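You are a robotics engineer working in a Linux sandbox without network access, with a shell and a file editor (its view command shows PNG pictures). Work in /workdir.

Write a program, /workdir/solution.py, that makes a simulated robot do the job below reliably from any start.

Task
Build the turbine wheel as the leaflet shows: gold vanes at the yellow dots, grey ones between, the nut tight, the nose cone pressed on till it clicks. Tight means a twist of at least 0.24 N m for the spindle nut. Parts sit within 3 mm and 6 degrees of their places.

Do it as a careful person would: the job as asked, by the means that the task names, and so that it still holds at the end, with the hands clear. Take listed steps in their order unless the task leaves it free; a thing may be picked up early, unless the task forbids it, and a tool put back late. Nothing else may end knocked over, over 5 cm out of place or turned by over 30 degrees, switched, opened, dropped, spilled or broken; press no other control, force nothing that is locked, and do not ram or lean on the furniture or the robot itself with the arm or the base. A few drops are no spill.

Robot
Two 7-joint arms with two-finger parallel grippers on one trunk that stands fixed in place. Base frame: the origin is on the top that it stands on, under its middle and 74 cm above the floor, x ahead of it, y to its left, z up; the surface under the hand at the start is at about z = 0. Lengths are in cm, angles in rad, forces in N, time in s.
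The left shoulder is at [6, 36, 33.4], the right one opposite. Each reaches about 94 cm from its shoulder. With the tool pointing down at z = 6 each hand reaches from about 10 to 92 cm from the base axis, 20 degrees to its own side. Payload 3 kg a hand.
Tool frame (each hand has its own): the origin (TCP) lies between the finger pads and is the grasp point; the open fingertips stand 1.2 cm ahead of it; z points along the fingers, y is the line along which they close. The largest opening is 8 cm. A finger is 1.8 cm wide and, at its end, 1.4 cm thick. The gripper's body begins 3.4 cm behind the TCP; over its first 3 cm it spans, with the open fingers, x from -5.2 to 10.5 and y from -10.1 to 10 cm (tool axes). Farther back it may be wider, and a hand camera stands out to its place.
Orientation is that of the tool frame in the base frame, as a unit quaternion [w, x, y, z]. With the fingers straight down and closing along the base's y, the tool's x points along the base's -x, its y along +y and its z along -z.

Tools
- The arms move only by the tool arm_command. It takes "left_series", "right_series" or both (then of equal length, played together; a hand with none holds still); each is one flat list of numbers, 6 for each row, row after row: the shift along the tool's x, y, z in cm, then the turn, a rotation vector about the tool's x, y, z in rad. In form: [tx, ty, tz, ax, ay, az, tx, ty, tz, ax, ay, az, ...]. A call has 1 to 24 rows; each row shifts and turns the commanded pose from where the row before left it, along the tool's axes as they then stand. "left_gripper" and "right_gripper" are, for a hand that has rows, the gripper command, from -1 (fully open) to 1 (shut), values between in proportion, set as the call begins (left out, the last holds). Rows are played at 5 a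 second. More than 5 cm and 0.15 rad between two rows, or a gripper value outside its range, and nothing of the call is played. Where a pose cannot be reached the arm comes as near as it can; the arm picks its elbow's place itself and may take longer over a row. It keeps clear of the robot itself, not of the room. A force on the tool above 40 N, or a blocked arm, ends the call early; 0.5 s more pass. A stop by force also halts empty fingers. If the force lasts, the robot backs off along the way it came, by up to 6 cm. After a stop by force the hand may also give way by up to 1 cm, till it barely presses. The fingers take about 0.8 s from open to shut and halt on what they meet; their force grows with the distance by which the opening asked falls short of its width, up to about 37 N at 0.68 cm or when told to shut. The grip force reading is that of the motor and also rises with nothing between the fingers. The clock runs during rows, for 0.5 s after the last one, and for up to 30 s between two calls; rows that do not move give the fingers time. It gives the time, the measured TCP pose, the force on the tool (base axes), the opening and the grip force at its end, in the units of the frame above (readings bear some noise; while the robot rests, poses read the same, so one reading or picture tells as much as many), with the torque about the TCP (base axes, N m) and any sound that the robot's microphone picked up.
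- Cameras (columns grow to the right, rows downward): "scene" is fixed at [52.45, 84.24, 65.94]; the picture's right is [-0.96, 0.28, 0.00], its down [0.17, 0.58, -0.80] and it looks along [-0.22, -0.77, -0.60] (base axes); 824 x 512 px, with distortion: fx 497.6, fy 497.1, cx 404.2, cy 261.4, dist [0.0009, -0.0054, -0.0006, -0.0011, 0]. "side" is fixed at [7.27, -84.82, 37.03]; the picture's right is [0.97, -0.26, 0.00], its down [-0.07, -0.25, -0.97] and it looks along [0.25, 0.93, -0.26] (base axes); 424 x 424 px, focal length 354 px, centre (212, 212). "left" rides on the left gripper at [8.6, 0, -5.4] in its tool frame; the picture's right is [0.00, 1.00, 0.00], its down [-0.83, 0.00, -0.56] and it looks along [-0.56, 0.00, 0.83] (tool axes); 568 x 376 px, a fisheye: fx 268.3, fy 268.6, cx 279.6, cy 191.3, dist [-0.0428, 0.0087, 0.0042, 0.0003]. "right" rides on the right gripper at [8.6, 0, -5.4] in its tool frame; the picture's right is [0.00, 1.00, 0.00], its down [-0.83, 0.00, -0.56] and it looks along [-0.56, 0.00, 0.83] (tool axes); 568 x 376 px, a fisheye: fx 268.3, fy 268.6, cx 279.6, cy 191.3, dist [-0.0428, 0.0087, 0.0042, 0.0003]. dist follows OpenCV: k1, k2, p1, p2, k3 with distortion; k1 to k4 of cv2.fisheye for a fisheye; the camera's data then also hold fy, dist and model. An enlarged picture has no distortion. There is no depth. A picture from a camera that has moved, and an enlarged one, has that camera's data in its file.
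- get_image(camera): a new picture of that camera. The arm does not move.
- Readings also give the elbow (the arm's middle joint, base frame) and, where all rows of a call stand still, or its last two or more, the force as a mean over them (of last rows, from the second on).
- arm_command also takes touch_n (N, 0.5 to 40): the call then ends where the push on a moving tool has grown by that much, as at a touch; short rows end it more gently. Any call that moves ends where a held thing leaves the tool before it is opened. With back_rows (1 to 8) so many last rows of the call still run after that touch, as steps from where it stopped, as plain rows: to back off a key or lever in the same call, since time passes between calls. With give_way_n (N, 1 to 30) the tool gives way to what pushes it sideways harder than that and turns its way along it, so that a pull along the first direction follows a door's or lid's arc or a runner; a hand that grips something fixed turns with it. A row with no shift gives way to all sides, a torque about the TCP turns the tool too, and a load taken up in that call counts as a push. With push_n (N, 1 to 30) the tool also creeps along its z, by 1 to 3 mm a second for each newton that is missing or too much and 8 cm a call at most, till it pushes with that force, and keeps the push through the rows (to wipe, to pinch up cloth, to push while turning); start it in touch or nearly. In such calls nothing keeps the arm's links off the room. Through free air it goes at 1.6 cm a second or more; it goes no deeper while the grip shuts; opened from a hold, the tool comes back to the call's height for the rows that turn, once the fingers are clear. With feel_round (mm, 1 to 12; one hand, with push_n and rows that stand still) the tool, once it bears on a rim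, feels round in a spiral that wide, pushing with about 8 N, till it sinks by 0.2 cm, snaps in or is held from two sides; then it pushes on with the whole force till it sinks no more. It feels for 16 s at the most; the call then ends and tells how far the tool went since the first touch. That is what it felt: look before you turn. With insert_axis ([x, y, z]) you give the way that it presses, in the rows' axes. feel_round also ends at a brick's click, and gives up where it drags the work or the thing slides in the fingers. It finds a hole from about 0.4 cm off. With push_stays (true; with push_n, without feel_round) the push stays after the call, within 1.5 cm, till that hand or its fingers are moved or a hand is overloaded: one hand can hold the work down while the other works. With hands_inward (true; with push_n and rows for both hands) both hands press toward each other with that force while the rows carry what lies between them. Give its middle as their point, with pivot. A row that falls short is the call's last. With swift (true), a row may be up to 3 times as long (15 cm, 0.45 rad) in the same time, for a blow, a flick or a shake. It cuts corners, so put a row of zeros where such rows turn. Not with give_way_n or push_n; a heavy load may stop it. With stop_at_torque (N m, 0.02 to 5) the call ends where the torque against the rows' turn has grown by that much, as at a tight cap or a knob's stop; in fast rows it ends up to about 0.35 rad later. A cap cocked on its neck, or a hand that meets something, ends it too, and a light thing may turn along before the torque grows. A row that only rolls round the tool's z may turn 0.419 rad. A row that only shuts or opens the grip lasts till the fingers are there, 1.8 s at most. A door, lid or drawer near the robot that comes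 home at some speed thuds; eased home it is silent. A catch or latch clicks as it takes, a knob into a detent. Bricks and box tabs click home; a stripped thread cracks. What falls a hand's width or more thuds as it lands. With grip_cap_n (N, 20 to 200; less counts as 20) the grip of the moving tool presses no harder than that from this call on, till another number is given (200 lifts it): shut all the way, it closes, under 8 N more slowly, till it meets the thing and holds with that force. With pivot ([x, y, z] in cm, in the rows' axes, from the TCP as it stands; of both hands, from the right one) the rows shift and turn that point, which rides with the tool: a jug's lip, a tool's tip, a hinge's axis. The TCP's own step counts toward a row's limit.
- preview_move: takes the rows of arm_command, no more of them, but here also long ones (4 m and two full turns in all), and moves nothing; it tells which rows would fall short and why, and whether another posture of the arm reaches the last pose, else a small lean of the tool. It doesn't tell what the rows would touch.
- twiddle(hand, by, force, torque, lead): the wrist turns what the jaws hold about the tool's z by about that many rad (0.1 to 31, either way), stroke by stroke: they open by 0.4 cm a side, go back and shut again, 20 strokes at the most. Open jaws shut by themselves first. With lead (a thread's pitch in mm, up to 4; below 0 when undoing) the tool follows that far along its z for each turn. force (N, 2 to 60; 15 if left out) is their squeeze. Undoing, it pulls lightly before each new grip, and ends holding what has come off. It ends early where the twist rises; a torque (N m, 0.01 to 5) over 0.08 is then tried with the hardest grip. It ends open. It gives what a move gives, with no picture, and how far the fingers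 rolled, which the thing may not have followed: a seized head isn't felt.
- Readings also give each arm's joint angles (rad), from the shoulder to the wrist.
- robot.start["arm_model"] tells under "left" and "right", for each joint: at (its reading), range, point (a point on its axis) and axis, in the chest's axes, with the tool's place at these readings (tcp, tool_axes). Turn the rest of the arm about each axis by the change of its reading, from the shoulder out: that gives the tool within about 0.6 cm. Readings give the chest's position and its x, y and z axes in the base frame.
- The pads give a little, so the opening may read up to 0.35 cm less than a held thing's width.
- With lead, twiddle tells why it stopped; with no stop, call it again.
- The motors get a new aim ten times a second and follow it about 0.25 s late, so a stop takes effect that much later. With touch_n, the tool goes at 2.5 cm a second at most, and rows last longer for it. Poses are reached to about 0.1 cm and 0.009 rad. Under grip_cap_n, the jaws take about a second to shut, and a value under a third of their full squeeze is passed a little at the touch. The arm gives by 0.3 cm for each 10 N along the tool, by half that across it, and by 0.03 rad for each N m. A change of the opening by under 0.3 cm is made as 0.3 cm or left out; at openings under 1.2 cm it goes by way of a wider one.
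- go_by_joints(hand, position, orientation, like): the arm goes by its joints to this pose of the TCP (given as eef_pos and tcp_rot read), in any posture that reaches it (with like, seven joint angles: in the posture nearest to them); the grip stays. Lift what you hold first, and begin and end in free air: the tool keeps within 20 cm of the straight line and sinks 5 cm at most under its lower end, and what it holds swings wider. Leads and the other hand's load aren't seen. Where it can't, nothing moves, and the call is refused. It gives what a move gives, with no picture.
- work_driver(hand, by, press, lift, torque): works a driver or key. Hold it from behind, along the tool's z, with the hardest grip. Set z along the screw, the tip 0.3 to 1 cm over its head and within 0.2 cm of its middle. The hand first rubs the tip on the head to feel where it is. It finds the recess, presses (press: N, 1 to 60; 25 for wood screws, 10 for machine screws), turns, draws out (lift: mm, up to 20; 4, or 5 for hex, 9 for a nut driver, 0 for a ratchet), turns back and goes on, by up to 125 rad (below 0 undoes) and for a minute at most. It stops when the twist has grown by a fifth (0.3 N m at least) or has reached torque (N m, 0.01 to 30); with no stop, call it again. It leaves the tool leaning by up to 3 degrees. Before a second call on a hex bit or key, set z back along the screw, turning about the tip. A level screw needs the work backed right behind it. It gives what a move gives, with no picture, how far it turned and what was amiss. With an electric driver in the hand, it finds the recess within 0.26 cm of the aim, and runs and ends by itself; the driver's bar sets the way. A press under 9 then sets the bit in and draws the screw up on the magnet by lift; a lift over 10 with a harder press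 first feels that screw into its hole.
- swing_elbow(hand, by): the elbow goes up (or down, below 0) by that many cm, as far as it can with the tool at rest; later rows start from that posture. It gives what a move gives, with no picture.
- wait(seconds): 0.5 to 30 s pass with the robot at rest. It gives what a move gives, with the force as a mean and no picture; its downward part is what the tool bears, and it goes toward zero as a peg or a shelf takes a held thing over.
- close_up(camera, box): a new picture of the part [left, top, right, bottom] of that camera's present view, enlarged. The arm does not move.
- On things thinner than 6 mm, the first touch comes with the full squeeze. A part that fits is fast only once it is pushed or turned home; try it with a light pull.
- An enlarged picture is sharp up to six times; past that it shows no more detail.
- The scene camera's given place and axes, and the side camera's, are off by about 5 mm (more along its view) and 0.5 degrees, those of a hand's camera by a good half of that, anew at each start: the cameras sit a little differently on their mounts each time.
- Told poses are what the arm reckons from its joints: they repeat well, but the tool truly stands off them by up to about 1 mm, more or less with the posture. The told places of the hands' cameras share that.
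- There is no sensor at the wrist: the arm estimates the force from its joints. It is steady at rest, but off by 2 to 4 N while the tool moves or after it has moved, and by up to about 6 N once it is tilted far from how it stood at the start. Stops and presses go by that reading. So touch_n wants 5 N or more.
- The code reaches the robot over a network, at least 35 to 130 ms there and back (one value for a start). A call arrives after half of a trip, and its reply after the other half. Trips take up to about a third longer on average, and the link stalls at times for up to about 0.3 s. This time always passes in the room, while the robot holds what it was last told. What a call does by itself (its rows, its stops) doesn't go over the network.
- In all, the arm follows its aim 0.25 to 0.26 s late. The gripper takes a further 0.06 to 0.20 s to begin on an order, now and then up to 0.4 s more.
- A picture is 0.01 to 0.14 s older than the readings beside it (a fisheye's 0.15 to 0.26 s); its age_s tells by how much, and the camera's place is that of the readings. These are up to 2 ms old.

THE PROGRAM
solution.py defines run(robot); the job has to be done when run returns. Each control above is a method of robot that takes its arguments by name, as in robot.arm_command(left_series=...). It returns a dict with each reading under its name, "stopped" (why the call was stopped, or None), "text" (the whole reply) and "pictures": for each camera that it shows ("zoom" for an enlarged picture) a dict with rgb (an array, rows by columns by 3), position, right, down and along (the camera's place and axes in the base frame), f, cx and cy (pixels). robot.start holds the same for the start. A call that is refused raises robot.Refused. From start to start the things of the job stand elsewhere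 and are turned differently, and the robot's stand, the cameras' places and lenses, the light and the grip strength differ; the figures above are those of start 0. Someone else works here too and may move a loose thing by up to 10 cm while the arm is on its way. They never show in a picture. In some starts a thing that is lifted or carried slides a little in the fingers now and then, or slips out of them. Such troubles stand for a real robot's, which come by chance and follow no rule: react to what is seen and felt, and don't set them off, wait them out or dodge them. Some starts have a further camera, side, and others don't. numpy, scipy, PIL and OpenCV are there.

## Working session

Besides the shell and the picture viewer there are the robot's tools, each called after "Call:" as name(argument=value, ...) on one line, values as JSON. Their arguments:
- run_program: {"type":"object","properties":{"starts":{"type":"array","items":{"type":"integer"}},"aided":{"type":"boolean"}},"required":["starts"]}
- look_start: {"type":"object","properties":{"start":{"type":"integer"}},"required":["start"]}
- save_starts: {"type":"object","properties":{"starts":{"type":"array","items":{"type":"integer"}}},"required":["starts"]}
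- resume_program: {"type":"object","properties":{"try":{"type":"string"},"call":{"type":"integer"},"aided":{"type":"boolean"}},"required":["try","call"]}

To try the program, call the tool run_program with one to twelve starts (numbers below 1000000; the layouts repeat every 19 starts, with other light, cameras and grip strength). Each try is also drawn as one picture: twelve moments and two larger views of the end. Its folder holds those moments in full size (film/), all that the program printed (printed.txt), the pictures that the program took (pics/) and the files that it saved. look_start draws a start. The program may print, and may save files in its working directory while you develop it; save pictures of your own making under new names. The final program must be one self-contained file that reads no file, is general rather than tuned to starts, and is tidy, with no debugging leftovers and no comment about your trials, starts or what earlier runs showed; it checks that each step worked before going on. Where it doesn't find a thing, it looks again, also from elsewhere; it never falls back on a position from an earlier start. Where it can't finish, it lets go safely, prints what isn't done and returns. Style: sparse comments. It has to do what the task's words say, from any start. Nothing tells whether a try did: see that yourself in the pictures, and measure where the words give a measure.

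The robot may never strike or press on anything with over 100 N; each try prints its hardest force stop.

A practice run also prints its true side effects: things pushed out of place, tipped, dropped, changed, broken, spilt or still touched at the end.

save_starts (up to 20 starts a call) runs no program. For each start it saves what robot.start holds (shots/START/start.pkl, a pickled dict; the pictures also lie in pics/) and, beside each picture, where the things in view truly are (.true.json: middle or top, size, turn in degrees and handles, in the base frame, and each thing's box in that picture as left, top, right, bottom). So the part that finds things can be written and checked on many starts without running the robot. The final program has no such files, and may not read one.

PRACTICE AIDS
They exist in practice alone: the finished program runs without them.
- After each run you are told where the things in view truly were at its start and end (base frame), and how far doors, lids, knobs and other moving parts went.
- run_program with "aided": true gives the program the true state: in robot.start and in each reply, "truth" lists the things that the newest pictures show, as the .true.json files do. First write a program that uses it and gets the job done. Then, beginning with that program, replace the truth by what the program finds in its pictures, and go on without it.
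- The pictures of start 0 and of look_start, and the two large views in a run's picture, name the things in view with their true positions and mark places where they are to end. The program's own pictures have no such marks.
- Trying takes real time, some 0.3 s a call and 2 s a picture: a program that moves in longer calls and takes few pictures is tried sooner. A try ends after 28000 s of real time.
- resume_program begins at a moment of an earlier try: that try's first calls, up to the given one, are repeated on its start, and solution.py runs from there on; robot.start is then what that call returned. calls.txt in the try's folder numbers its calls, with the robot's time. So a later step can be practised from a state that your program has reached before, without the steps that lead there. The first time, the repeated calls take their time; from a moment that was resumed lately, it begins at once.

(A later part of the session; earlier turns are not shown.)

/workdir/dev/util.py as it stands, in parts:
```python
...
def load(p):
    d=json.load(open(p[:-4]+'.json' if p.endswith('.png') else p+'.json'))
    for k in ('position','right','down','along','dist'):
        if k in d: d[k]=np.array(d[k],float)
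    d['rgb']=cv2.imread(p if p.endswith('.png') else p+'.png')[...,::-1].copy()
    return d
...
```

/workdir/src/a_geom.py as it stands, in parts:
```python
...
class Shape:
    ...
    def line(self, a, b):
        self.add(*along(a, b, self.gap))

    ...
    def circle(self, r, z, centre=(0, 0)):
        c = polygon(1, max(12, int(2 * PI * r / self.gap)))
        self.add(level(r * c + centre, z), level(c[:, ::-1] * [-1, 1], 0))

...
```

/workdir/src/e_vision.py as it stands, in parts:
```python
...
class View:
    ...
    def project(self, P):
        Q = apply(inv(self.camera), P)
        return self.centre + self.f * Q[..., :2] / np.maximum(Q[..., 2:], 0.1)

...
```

View /workdir/dev/a.png

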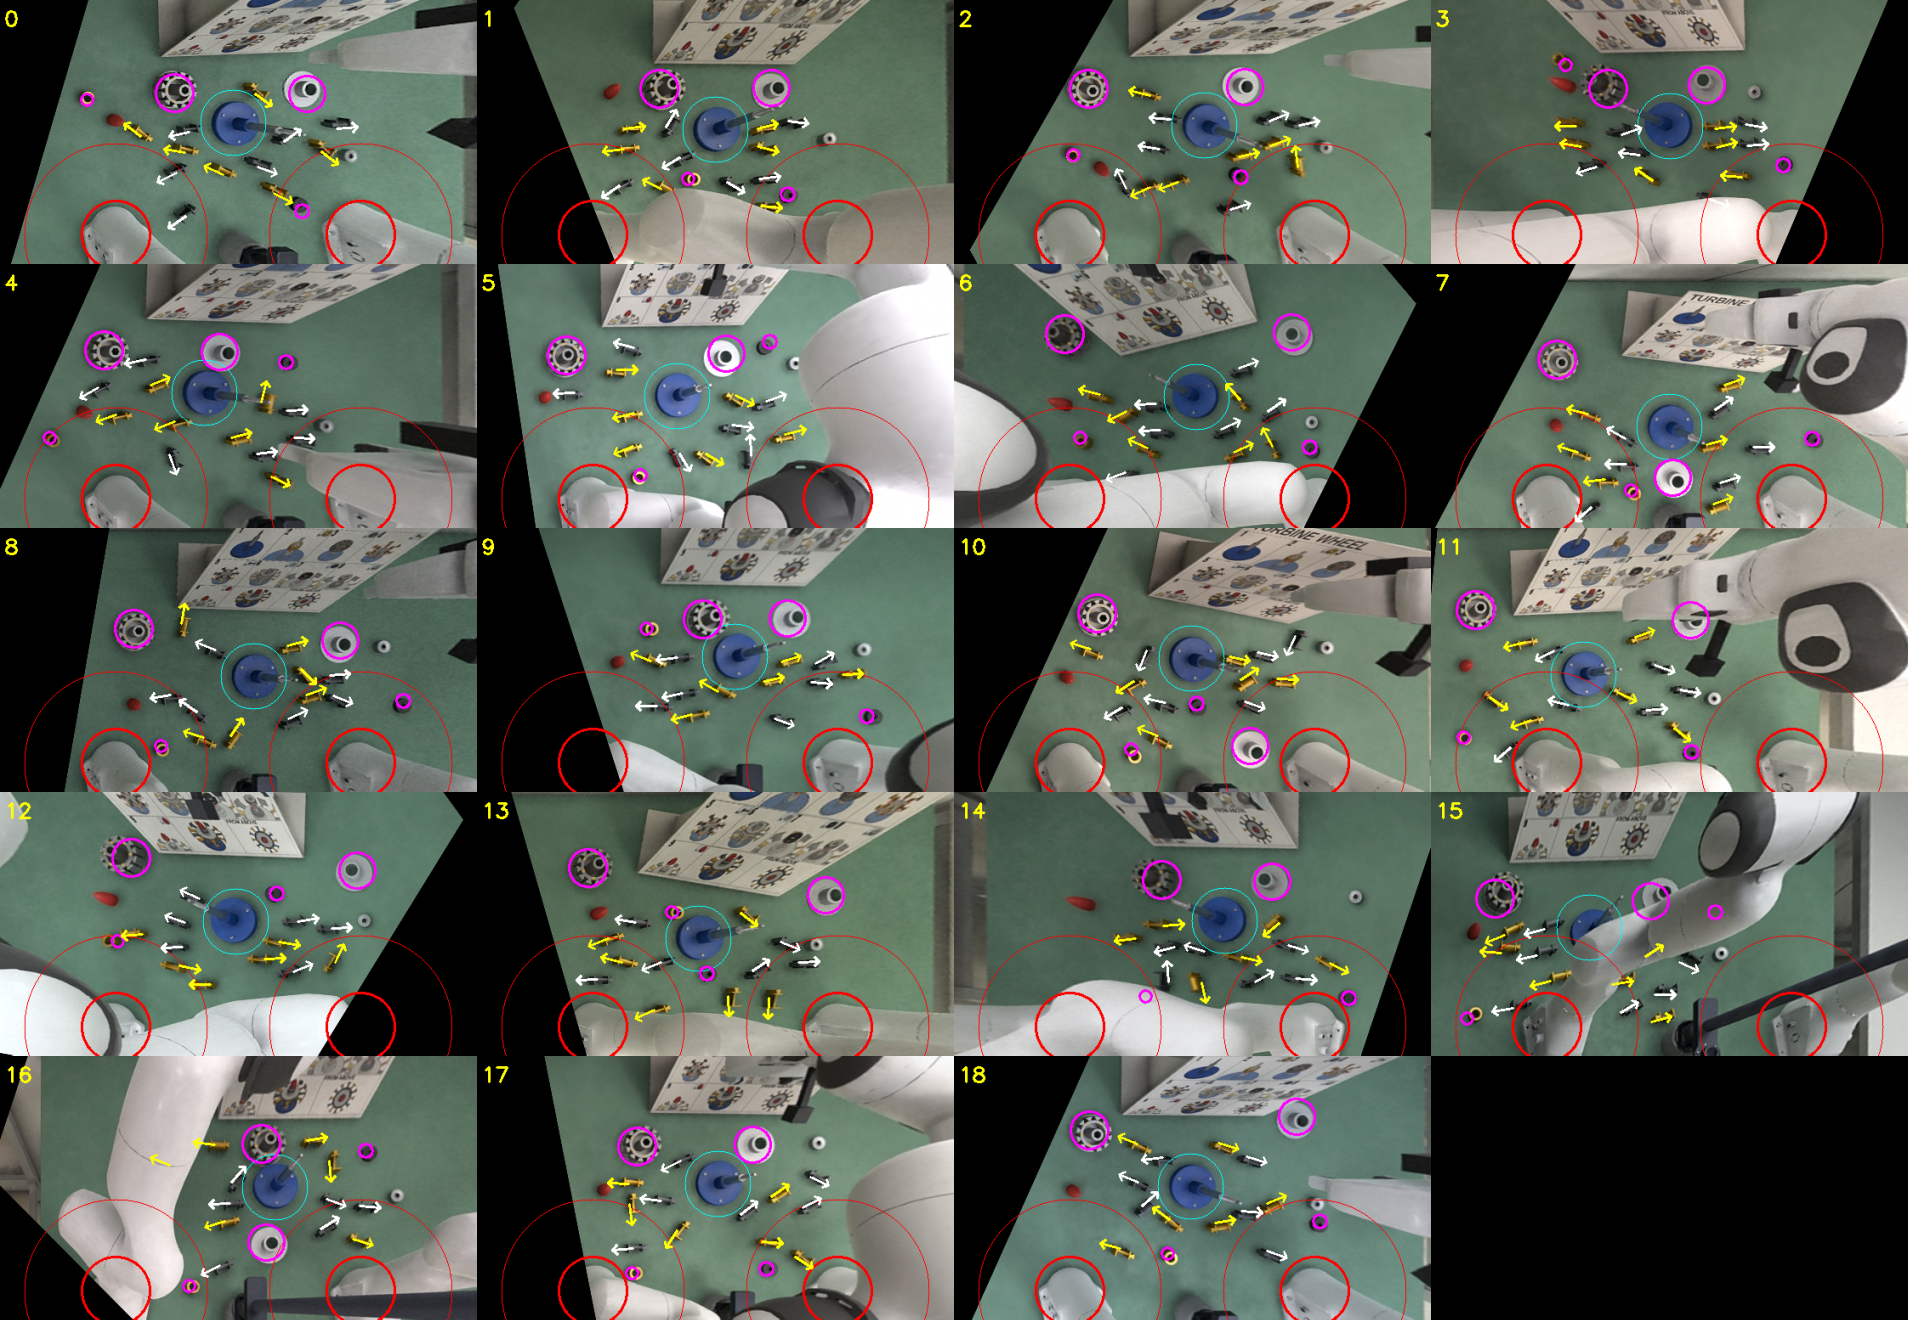

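```bash
cd /workdir && python3 dev/hops.py runs/027_start0 runs/027_start7 runs/027_start11 | cut -c1-235
```

```text
linkbody handbody own link-other hand-other slack hand-fore
_start7 r path [ 3.88  9.    1.44 35.41  9.    0.1  14.11] end [ 3.88  9.    1.44 35.41  9.    0.1 ] q0 [ 0.38 -0.96 -0.61  2.59 -0.6   1.3  -0.37] q1 [ 2.02 -1.56 -1.22  2.94 -1.22  1.63  0.07] tcp [ 22. -14.  21.]
_start7 r path [ 5.45  7.02  5.89 30.8   9.    0.12 21.19] end [13.05  7.02 10.95 34.72  9.    0.18] q0 [ 1.48 -0.42 -0.69  2.92 -0.97  0.25 -1.8 ] q1 [ 1.63  0.24 -0.84  2.63 -2.67 -0.39 -1.73] tcp [ 22. -15.   9.]
_start7 r path [ 5.45  9.    5.89 30.8   9.    0.12 22.13] end [ 8.34  9.    7.15 31.67  9.    0.26] q0 [ 1.48 -0.42 -0.69  2.92 -0.97  0.25 -1.8 ] q1 [ 1.56 -0.09 -0.77  2.77 -1.82 -0.07 -1.76] tcp [23. -3. 15.]
_start7 r path [14.76  9.   30.36 28.55  9.    0.57 19.34] end [14.76  9.   30.36 28.55  9.    0.57] q0 [-1.21 -0.4  -0.04  2.25 -0.02  1.   -0.79] q1 [-1.64 -1.16 -0.01  2.26 -0.34  1.06 -0.98] tcp [ -1. -62.  75.]
_start7 l path [19.09  9.   30.97 25.21  9.    0.2  18.92] end [19.11  9.   30.97 26.6   9.    0.2 ] q0 [-1.64 -0.4  -0.05  2.25 -0.03  1.   -0.78] q1 [-2.19 -1.53 -0.06  2.25 -0.48  1.21 -1.1 ] tcp [-7. 37. 79.]
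DIFF 27_start7 right [-1.72 -1.05  0.66  2.11 -0.56  1.13 -1.55] [-0.79 -0.63  0.33  2.03 -1.18  1.67 -1.19]
_start7 r path [ 6.95  5.14  7.5  27.76  9.    0.19 21.72] end [11.27  5.14  8.67 33.76  9.    0.19] q0 [ 1.52 -0.42 -0.57  2.81 -1.44  0.44 -0.22] q1 [ 1.82  0.21 -0.94  2.69 -2.67 -0.37 -2.18] tcp [ 19. -15.   9.]
_start7 r path [ 6.95  9.    7.49 27.76  9.    0.22 21.86] end [ 9.74  9.    8.26 32.43  9.    0.29] q0 [ 1.52 -0.42 -0.57  2.81 -1.44  0.44 -0.22] q1 [ 1.67 -0.11 -0.75  2.75 -2.05  0.03 -1.2 ] tcp [22. -2. 15.]
_start7 l path [ 4.06  1.54 27.27  5.01  2.78  0.37 19.2 ] end [ 4.06  2.44 29.86  8.78  9.    0.4 ] q0 [ 1.4  -0.36 -0.03  2.38  0.41  1.03  1.7 ] q1 [ 1.37  0.34  0.23  2.34 -0.17  0.48 -3.25] tcp [  4. -15.   9.]
_start7 l path [ 5.48  1.41 28.57  4.49  4.57  0.57 20.81] end [ 5.48  2.44 28.57  8.58  9.    0.57] q0 [ 1.36  0.07  0.18  2.33  0.    0.73 -2.03] q1 [ 1.03  0.39  0.55  2.33 -0.42  0.51 -3.08] tcp [  4. -15.   9.]
_start7 l path [ 6.14  1.42 27.66  4.12  2.76  0.74 22.16] end [ 7.17  2.44 27.66  8.73  9.    0.74] q0 [ 1.16  0.1   0.41  2.3  -0.11  0.77 -2.63] q1 [ 0.71  0.52  0.85  2.3  -0.71  0.61 -2.88] tcp [  4. -15.   9.]
_start7 l path [ 2.95  1.11 29.81  4.23  2.42  0.25 22.16] end [ 2.95  2.44 29.81  8.35  9.    0.25] q0 [ 1.16  0.1   0.41  2.3  -0.11  0.77 -2.63] q1 [ 1.68  0.33 -0.06  2.34  0.04  0.47 -3.4 ] tcp [  4. -15.   9.]
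_start7 l path [ 4.65  1.4  17.    9.5   7.72  0.1  20.15] end [ 4.65  2.56 17.   15.52  9.    0.35] q0 [ 1.4  -0.31  0.06  2.46  0.02  0.99  1.97] q1 [ 2.2   0.23 -0.67  2.59  0.37  0.4   1.72] tcp [11. -7.  9.]
_start7 l path [ 6.81  1.31 19.92 11.76  9.    0.23 21.3 ] end [ 6.81  1.33 19.92 13.65  9.    0.29] q0 [ 1.69 -0.04 -0.2   2.53  0.2   0.69  1.84] q1 [ 1.95  0.09 -0.43  2.56  0.28  0.55  1.78] tcp [ 8. -8. 13.]
_start7 l path [ 7.4   1.32 20.24 10.64  9.    0.21 21.11] end [ 7.4   1.32 20.24 13.14  9.    0.28] q0 [ 1.68 -0.09 -0.19  2.52  0.18  0.75  1.87] q1 [ 1.94  0.07 -0.43  2.55  0.27  0.58  1.8 ] tcp [ 8. -8. 14.]
_start7 l path [ 5.67  1.89 19.46 11.06  8.    0.21 21.11] end [ 5.67  2.56 19.46 14.68  9.    0.23] q0 [ 1.68 -0.09 -0.19  2.52  0.18  0.75  1.87] q1 [ 1.9   0.19 -0.4   2.6   0.19  0.38  1.85] tcp [11. -7.  9.]
_start7 l path [ 6.52  2.39 22.13 10.46  5.22  0.13 21.11] end [ 6.52  2.56 22.13 11.76  9.    0.13] q0 [ 1.68 -0.09 -0.19  2.52  0.18  0.75  1.87] q1 [ 1.6   0.17 -0.12  2.61  0.05  0.37  1.95] tcp [11. -7.  9.]
_start7 l path [ 4.26  2.56 15.61 10.18  9.    0.12 21.43] end [ 4.26  2.56 16.28 15.9   9.    0.4 ] q0 [ 1.65 -0.1  -0.18  2.53  0.05  0.73  1.96] q1 [-0.84 -0.25  2.38  2.59  0.44  0.41  1.67] tcp [11. -7.  9.]
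_start7 l path [ 8.09  4.28 18.73 10.18  9.    0.12 21.43] end [ 8.09  4.72 18.73 11.04  9.    0.26] q0 [ 1.65 -0.1  -0.18  2.53  0.05  0.73  1.96] q1 [ 0.41 -0.17  1.1   2.56  0.25  0.57  1.82] tcp [ 10. -10.  21.]
_start7 l path [ 7.13  4.55 16.89 10.34  9.    0.22 21.11] end [ 7.13  5.09 16.89 10.77  9.    0.43] q0 [ 0.72 -0.15  0.78  2.55  0.2   0.61  1.85] q1 [ 0.19 -0.34  1.32  2.54  0.47  0.66  1.65] tcp [ 11. -10.  21.]
_start7 l path [ 8.41  4.55 18.85 10.34  9.    0.22 21.36] end [ 8.41  4.8  18.85 10.35  9.    0.32] q0 [ 0.72 -0.15  0.78  2.55  0.2   0.61  1.85] q1 [ 0.45 -0.25  1.05  2.55  0.34  0.64  1.75] tcp [ 10. -10.  23.]
_start7 l path [ 6.99  4.55 15.47 10.36  9.    0.22 19.89] end [ 6.99  4.89 15.47 11.51  9.    0.5 ] q0 [ 0.72 -0.15  0.78  2.55  0.2   0.61  1.85] q1 [ 0.14 -0.54  1.34  2.53  0.71  0.88  1.47] tcp [11. -7. 21.]
_start7 l path [ 8.82  4.55 18.07 10.36  9.    0.22 20.77] end [ 8.82  4.85 18.07 10.49  9.    0.41] q0 [ 0.72 -0.15  0.78  2.55  0.2   0.61  1.85] q1 [ 0.43 -0.35  1.06  2.54  0.45  0.75  1.66] tcp [10. -9. 24.]
_start7 l path [ 8.48  2.62 17.82 12.03  9.    0.13 21.64] end [ 8.48  2.91 17.82 14.82  9.    0.13] q0 [ 0.72 -0.15  0.78  2.55  0.2   0.61  1.85] q1 [ 2.31  0.04 -0.84  2.61  0.05  0.51  1.95] tcp [11. -7. 14.]
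_start7 r path [ 4.22  2.57 13.4  16.6   9.    0.13 20.95] end [11.44  8.42 16.64 17.1   9.    0.36] q0 [ 0.74  0.28  0.81  2.55  2.66 -0.44 -1.68] q1 [ 0.63 -0.45  0.79  2.68  1.69  0.49 -0.72] tcp [14. 10. 29.]
_start7 r path [ 4.22  2.57 13.4  17.42  9.    0.13 20.95] end [ 8.64  7.08 15.98 17.42  9.    0.42] q0 [ 0.74  0.28  0.81  2.55  2.66 -0.44 -1.68] q1 [ 0.69 -0.09  0.8   2.61  2.17  0.03 -1.2 ] tcp [17.  5. 19.]
_start7 l path [ 5.81  1.76 17.06  6.72  9.    0.13 21.43] end [ 8.33  2.85 17.06 14.98  9.    0.13] q0 [ 1.42  0.38  0.05  2.26 -0.05  0.51 -2.91] q1 [ 2.47  0.04 -0.99  2.61  0.06  0.5   1.95] tcp [11. -7. 14.]
_start7 l path [ 8.33  2.85 16.41 10.83  9.    0.11 21.55] end [ 8.33  2.85 17.06 14.06  9.    0.13] q0 [ 2.1  -0.15 -0.65  2.57 -0.18  0.7   1.96] q1 [-0.67 -0.04  2.15  2.61  0.06  0.5   1.95] tcp [11. -7. 14.]
_start7 l path [ 9.07  3.99 16.6  11.96  9.    0.12 21.87] end [ 9.07  3.99 16.6  13.29  9.    0.13] q0 [ 0.72 -0.1   0.74  2.59 -0.06  0.61  1.95] q1 [ 0.02 -0.07  1.44  2.6   0.    0.55  1.95] tcp [12. -7. 16.]
_start7 l path [ 8.67  4.27 16.83 10.79  9.    0.19 21.23] end [ 8.67  4.27 16.83 13.15  9.    0.19] q0 [ 0.51 -0.22  0.97  2.57  0.13  0.7   1.82] q1 [-0.08 -0.13  1.56  2.59  0.1   0.6   1.88] tcp [12. -7. 16.]
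_start7 l path [ 8.55  4.43 16.86 10.74  9.    0.22 20.92] end [ 8.59  4.43 16.86 13.23  9.    0.22] q0 [ 0.35 -0.28  1.13  2.56  0.23  0.74  1.76] q1 [-0.16 -0.16  1.64  2.59  0.15  0.62  1.85] tcp [12. -6. 15.]
_start7 l path [19.09  9.   21.86 38.67  9.    0.39 18.8 ] end [19.1   9.   23.55 44.06  9.    0.43] q0 [-0.14 -0.76  0.6   2.54 -0.1   0.87  1.69] q1 [-0.37 -1.3  -0.19  2.51 -0.4   1.07  1.57] tcp [25. 57. 64.]
DIFF 27_start7 left [-0.37 -1.3  -0.19  2.51 -0.4   1.07  1.57] [-0.8  -1.25 -0.04  2.52  0.06  1.    1.21]
_start7 l path [ 7.65  1.03 14.15 18.81  9.    0.16 20.35] end [ 7.65  2.57 14.15 19.17  9.    0.16] q0 [ 0.58 -0.48 -0.35  2.53 -1.33  0.29 -0.75] q1 [ 1.99  0.27 -0.69  2.54 -2.71 -0.42 -2.75] tcp [11.  7.  9.]
_start7 l path [19.09  9.   20.93 30.22  9.    0.5  21.8 ] end [19.09  9.   20.93 30.22  9.    0.5 ] q0 [ 0.58 -0.48 -0.35  2.53 -1.33  0.29 -0.75] q1 [ 1.28 -0.1  -0.52  2.54 -2.02 -0.07 -1.75] tcp [33. -3. 24.]
_start7 l path [14.77  8.81 17.26 21.63  9.    0.33 21.21] end [14.77  8.81 17.26 21.63  9.    0.33] q0 [ 1.24 -0.1  -0.48  2.52 -2.06 -0.07 -1.7 ] q1 [ 1.61  0.09 -0.59  2.53 -2.38 -0.25 -2.23] tcp [18. -1. 15.]
_start7 l path [ 8.08  0.35 13.58 17.29  9.    0.13 20.17] end [19.09  9.   24.88 25.17  9.    0.67] q0 [ 2.09  0.28 -0.8   2.55 -2.66 -0.45 -2.8 ] q1 [ 1.82 -0.05 -1.01  2.37 -1.16  0.15 -1.13] tcp [42. -9. 31.]
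_start7 l path [ 8.08  0.31 13.58 17.29  9.    0.13 20.17] end [15.68  9.   21.14 20.31  9.    0.43] q0 [ 2.09  0.28 -0.8   2.55 -2.66 -0.45 -2.8 ] q1 [ 1.95  0.11 -0.91  2.46 -1.91 -0.15 -1.96] tcp [ 21. -10.  19.]
_start7 l path [15.66  9.   21.51 20.1   9.    0.44 21.58] end [19.09  9.   24.01 21.3   9.    0.59] q0 [ 1.88  0.1  -0.83  2.45 -1.94 -0.14 -1.94] q1 [ 1.85  0.03 -0.92  2.41 -1.55  0.01 -1.53] tcp [ 32. -12.  25.]
_start7 r path [ 5.5   2.22  2.57 47.38  9.    0.08 20.74] end [ 5.5   2.22  2.57 49.02  9.    0.08] q0 [ 0.67 -0.18 -0.25  2.76  1.42  0.07 -2.58] q1 [ 0.55 -0.24 -0.76  2.86  2.78 -0.48 -1.95] tcp [ 24. -42.  14.]
_start7 r path [ 2.6   9.    7.97 22.14  9.    0.1  18.15] end [ 2.6   9.    8.19 23.2   9.    0.1 ] q0 [ 1.47  0.46 -1.5   2.84  1.69  0.36 -1.83] q1 [ 2.1   1.32 -2.28  2.94  1.14  1.17 -1.18] tcp [ 39. -42.  31.]
_start7 l path [ 6.11  2.77 40.91  9.39  9.    0.35 16.12] end [ 6.11  2.77 40.95  9.39  9.    0.35] q0 [ 1.02  0.88 -0.08  1.01  0.22  1.41  1.26] q1 [1.28 1.1  0.04 0.98 0.3  0.99 1.72] tcp [ 24. -42.  10.]
_start7 l path [ 5.13  2.77 40.41  6.56  7.86  0.48 16.11] end [ 5.13  2.77 40.41  6.56  7.86  0.48] q0 [ 1.02  0.89 -0.08  1.01  0.22  1.41  1.26] q1 [ 1.48  1.13 -0.34  0.96  0.68  1.07  1.6 ] tcp [ 24. -42.  10.]
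start11 l path [12.04  9.    9.58 48.16  9.    0.18 21.41] end [14.72  9.   10.93 48.65  9.    0.22] q0 [-0.5   0.23 -0.93  2.66 -2.63 -0.39 -0.87] q1 [ 0.41 -0.41 -1.06  2.82 -1.87  0.36 -0.91] tcp [42. 53. 19.]
start11 l path [13.25  7.8  13.83 48.56  9.    0.09 20.14] end [13.25  7.8  13.83 48.56  9.    0.09] q0 [-0.5  -0.07  0.13  2.66 -1.16  0.15 -0.62] q1 [-0.23  0.13 -0.    2.62 -2.7  -0.48  0.92] tcp [33. 35. 12.]
start11 l path [17.69  9.   18.02 48.88  9.    0.37 22.  ] end [17.69  9.   18.02 48.88  9.    0.4 ] q0 [-0.5  -0.07  0.13  2.66 -1.16  0.15 -0.62] q1 [-0.36  0.03  0.07  2.64 -1.93 -0.16  0.15] tcp [46. 37. 15.]
start11 l path [ 6.62  3.82  4.94 32.41  9.    0.19 20.77] end [ 6.62  9.    4.94 32.41  9.    0.21] q0 [-1.59  0.18  1.05  2.74  2.67 -0.35 -2.3 ] q1 [-1.14 -0.64  0.88  2.82  1.69  0.64 -1.17] tcp [46. 49. 26.]
start11 l path [ 9.4   3.82  6.46 45.46  9.    0.19 20.77] end [ 9.4   9.    6.64 45.46  9.    0.25] q0 [-1.59  0.18  1.05  2.74  2.67 -0.35 -2.3 ] q1 [-1.36 -0.23  0.97  2.78  2.18  0.15 -1.74] tcp [37. 58. 16.]
start11 l path [ 7.06  4.56  5.76 28.42  9.    0.1  21.25] end [ 7.16  4.56  7.61 28.42  9.    0.1 ] q0 [-0.16 -0.64  0.81  2.81  1.73  0.64 -0.79] q1 [ 0.34  0.17  0.89  2.71  2.76 -0.34 -1.55] tcp [16. 15.  9.]
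624 ok; lowest:
 [[ 0.76 -0.08  1.58  1.49  1.57  0.03  9.24]
 [ 0.76  0.3   2.07  2.66  2.16  0.05  9.32]
 [ 0.93  0.47  2.19  2.74  2.42  0.05  9.62]
 [ 1.65  0.54  2.21  2.84  2.43  0.06  9.65]
 [ 1.86  0.86  2.29  2.86  2.73  0.06  9.97]
 [ 2.03  0.87  2.32  2.9   2.73  0.06 10.  ]]
```

```bash
cd /workdir && python3 -c "
import cv2,numpy as np,os
ims=[]
for s,n in [(0,'side'),(7,'scene'),(9,'scene'),(15,'scene'),(16,'scene'),(0,'scene')]:
    im=cv2.imread(f'shots/{s}/pics/000_{n}.png'); ims.append(cv2.resize(im,(660,410)))
cv2.imwrite('/tmp/m.png',np.vstack([np.hstack(ims[:3]),np.hstack(ims[3:])]))
"; ls shots/*/pics/*side.png
```

```text
shots/0/pics/000_side.png
shots/1/pics/000_side.png
shots/10/pics/000_side.png
shots/11/pics/000_side.png
shots/12/pics/000_side.png
shots/13/pics/000_side.png
shots/14/pics/000_side.png
shots/15/pics/000_side.png
shots/16/pics/000_side.png
shots/17/pics/000_side.png
shots/18/pics/000_side.png
shots/2/pics/000_side.png
shots/3/pics/000_side.png
shots/4/pics/000_side.png
shots/5/pics/000_side.png
shots/6/pics/000_side.png
shots/7/pics/000_side.png
shots/8/pics/000_side.png
shots/9/pics/000_side.png
```

View /tmp/m.png

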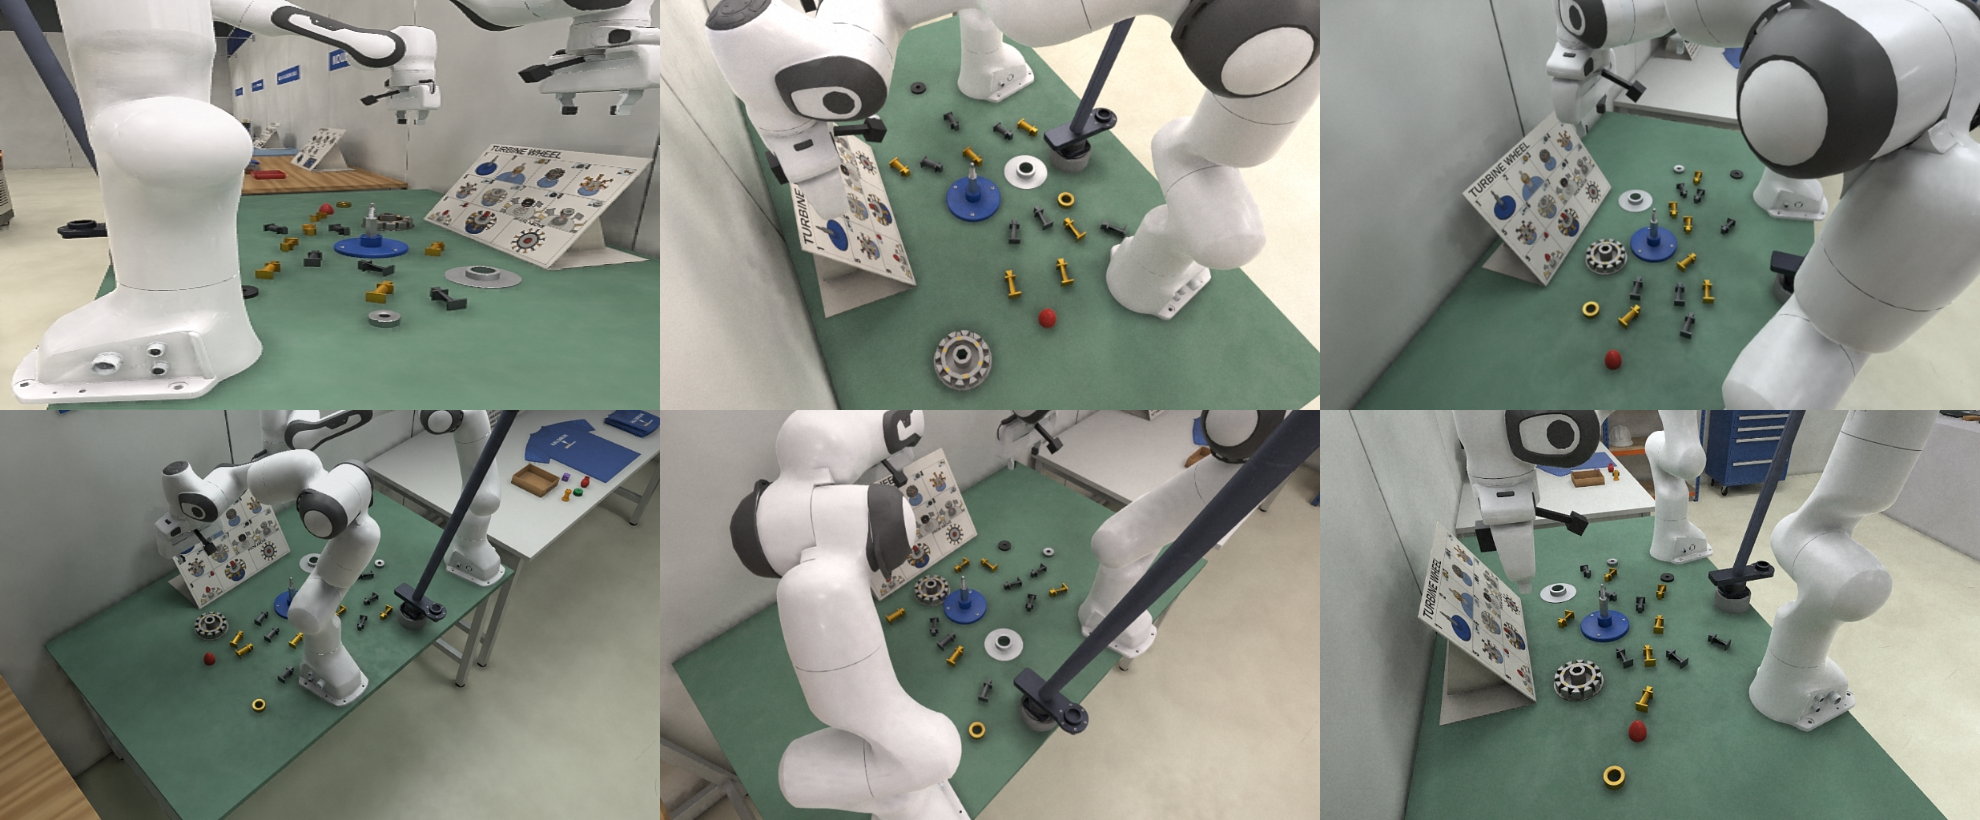

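```bash
cd /workdir && cat dev/util.py && cat > /tmp/mast.py <<'E'
import sys; sys.path.insert(0,'dev')
from util import *
tiles=[]
for s,n in [(0,'scene'),(7,'scene'),(15,'scene'),(16,'scene'),(11,'scene'),(4,'scene'),(0,'side'),(7,'side')]:
    p=load(f'shots/{s}/pics/000_{n}'); im=cv2.imread(f'shots/{s}/pics/000_{n}.png'); im=cv2.resize(im,None,fx=4,fy=4,interpolation=cv2.INTER_CUBIC)
    pr=lambda P:((project(p,np.array(P,float))+0.5)*4).astype(int)
    for z,c in((0,(0,0,255)),(10,(0,255,255))):
        for y in(-5,0,5): a,b=pr([[-15,y,z],[10,y,z]]); cv2.line(im,tuple(a),tuple(b),c,1)
        for x in range(-15,11,5): a,b=pr([[x,-5,z],[x,5,z]]); cv2.line(im,tuple(a),tuple(b),c,1)
    for P in [[-4,0,19],[-6,0,26],[-9,0,34]]: cv2.circle(im,tuple(pr([P])[0]),4,(255,255,0),-1)
    u,v=pr([[-2,0,12]])[0]; im=cv2.copyMakeBorder(im,600,600,600,600,0); tiles.append(im[v+600-300:v+600+260,u+600-240:u+600+240])
cv2.imwrite('/tmp/m.png',np.vstack([np.hstack(tiles[:4]),np.hstack(tiles[4:])]))
E
python3 /tmp/mast.py
```

```text
import json,numpy as np,cv2
def load(p):
    d=json.load(open(p[:-4]+'.json' if p.endswith('.png') else p+'.json'))
    for k in ('position','right','down','along','dist'):
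        if k in d: d[k]=np.array(d[k],float)
    d['rgb']=cv2.imread(p if p.endswith('.png') else p+'.png')[...,::-1].copy()
    return d
def ray(pic,u,v):
    x=(u-pic['cx'])/pic['f']; y=(v-pic['cy'])/pic.get('fy',pic['f'])
    return x*pic['right']+y*pic['down']+pic['along']
def back(pic,u,v,z):
    r=ray(pic,u,v); return pic['position']+r*(z-pic['position'][2])/r[2]
def backp(pic,u,v,p0,n):
    r=ray(pic,u,v); n=np.array(n,float); return pic['position']+r*((np.array(p0)-pic['position'])@n)/(r@n)
def ortho(pic,p0,ex,ey,half,res=0.01):
    """resample picture on plane through p0 with axes ex (right), ey (up)"""
    g=np.arange(-half,half+1e-9,res); X,Y=np.meshgrid(g,-g)
    P=np.array(p0,float)+X[...,None]*np.array(ex,float)+Y[...,None]*np.array(ey,float)
    d=P-pic['position']; z=d@pic['along']
    u=pic['cx']+pic['f']*(d@pic['right'])/z; v=pic['cy']+pic.get('fy',pic['f'])*(d@pic['down'])/z
    return cv2.remap(pic['rgb'],u.astype(np.float32),v.astype(np.float32),cv2.INTER_CUBIC)
def grid(im,half,res,step=1.0):
    im=np.ascontiguousarray(im[...,::-1]); n=im.shape[0]; o=im.copy()
    for t in np.arange(-np.floor(half/step)*step,half+1e-9,step):
        k=int(round((t+half)/res))
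        cv2.line(o,(k,0),(k,n),(0,0,255),1); cv2.line(o,(0,k),(n,k),(0,0,255),1)
    im=cv2.addWeighted(im,0.7,o,0.3,0)
    for t in np.arange(-np.floor(half/step)*step,half+1e-9,step):
        k=int(round((t+half)/res))
        cv2.putText(im,f'{t:g}',(k+2,12),0,0.4,(255,255,0),1); cv2.putText(im,f'{-t:g}',(2,k-2),0,0.4,(255,255,0),1)
    return imTraceback (most recent call last):
  File "/tmp/mast.py", line 8, in <module>
    for y in(-5,0,5): a,b=pr([[-15,y,z],[10,y,z]]); cv2.line(im,tuple(a),tuple(b),c,1)
                          ~~^^^^^^^^^^^^^^^^^^^^^^
  File "/tmp/mast.py", line 6, in <lambda>
    pr=lambda P:((project(p,np.array(P,float))+0.5)*4).astype(int)
                  ^^^^^^^
NameError: name 'project' is not defined. Did you mean: 'property'?
```

View /tmp/m.png

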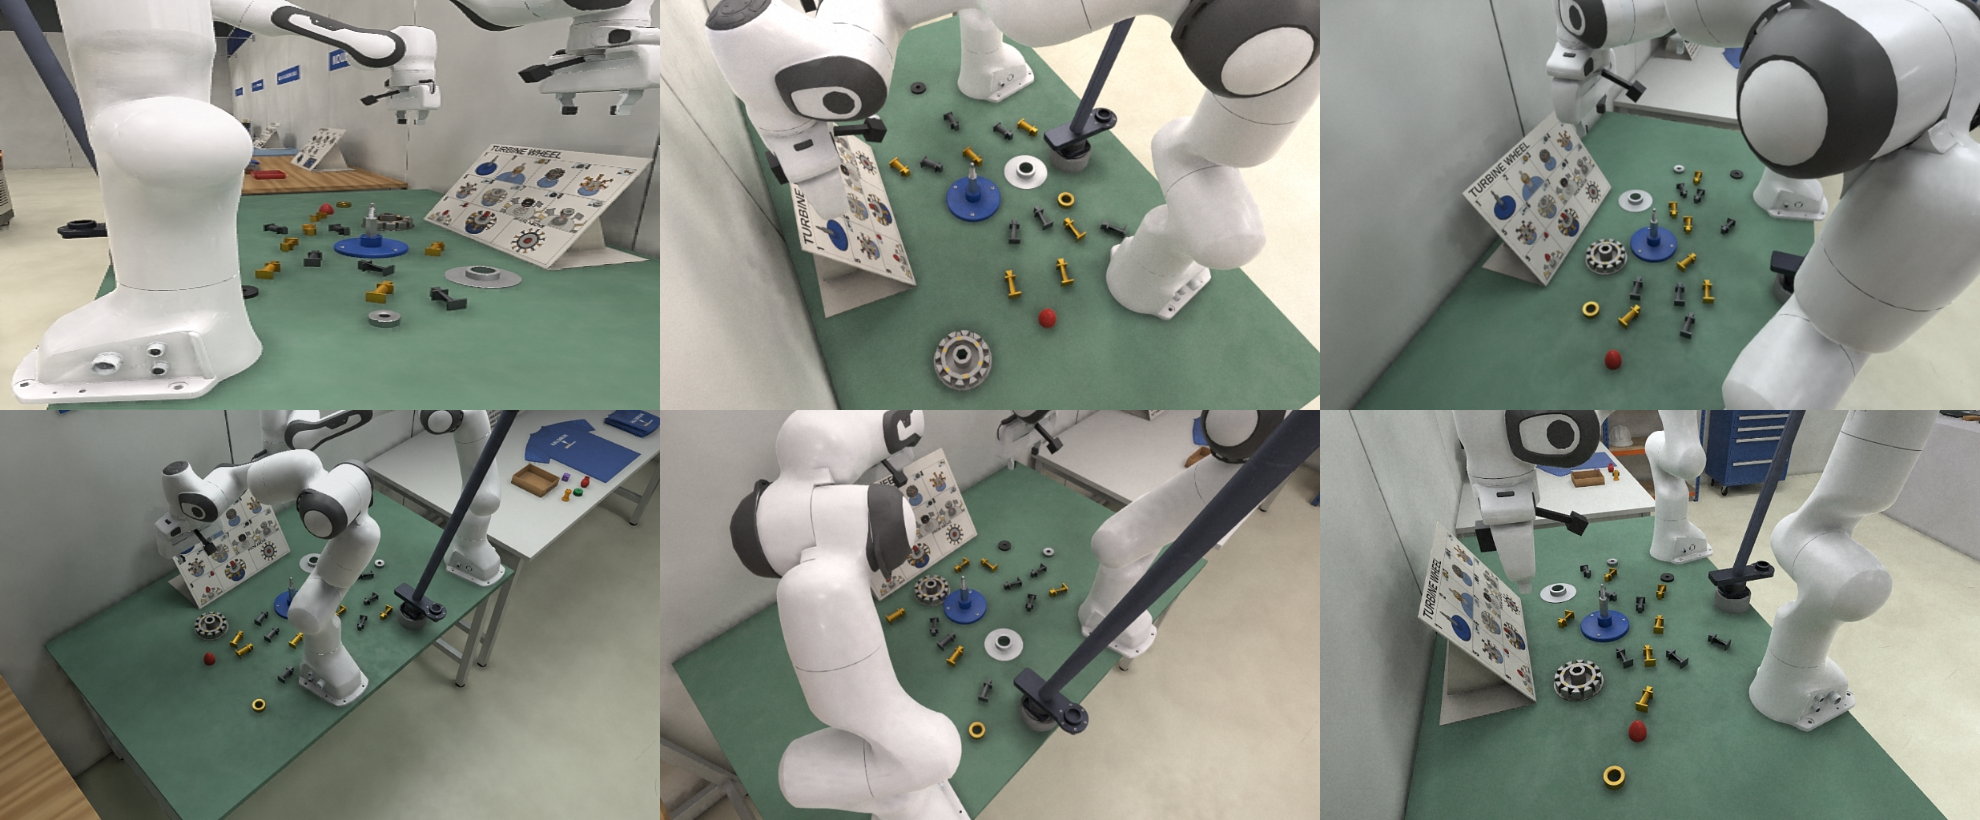

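```bash
cd /workdir && cat >> dev/util.py <<'E'
def project(pic,P):
    d=np.asarray(P,float)-pic['position']; z=d@pic['along']
    return np.c_[pic['cx']+pic['f']*(d@pic['right'])/z,pic['cy']+pic.get('fy',pic['f'])*(d@pic['down'])/z]
E
python3 /tmp/mast.py && echo ok
```

```text
ok
```

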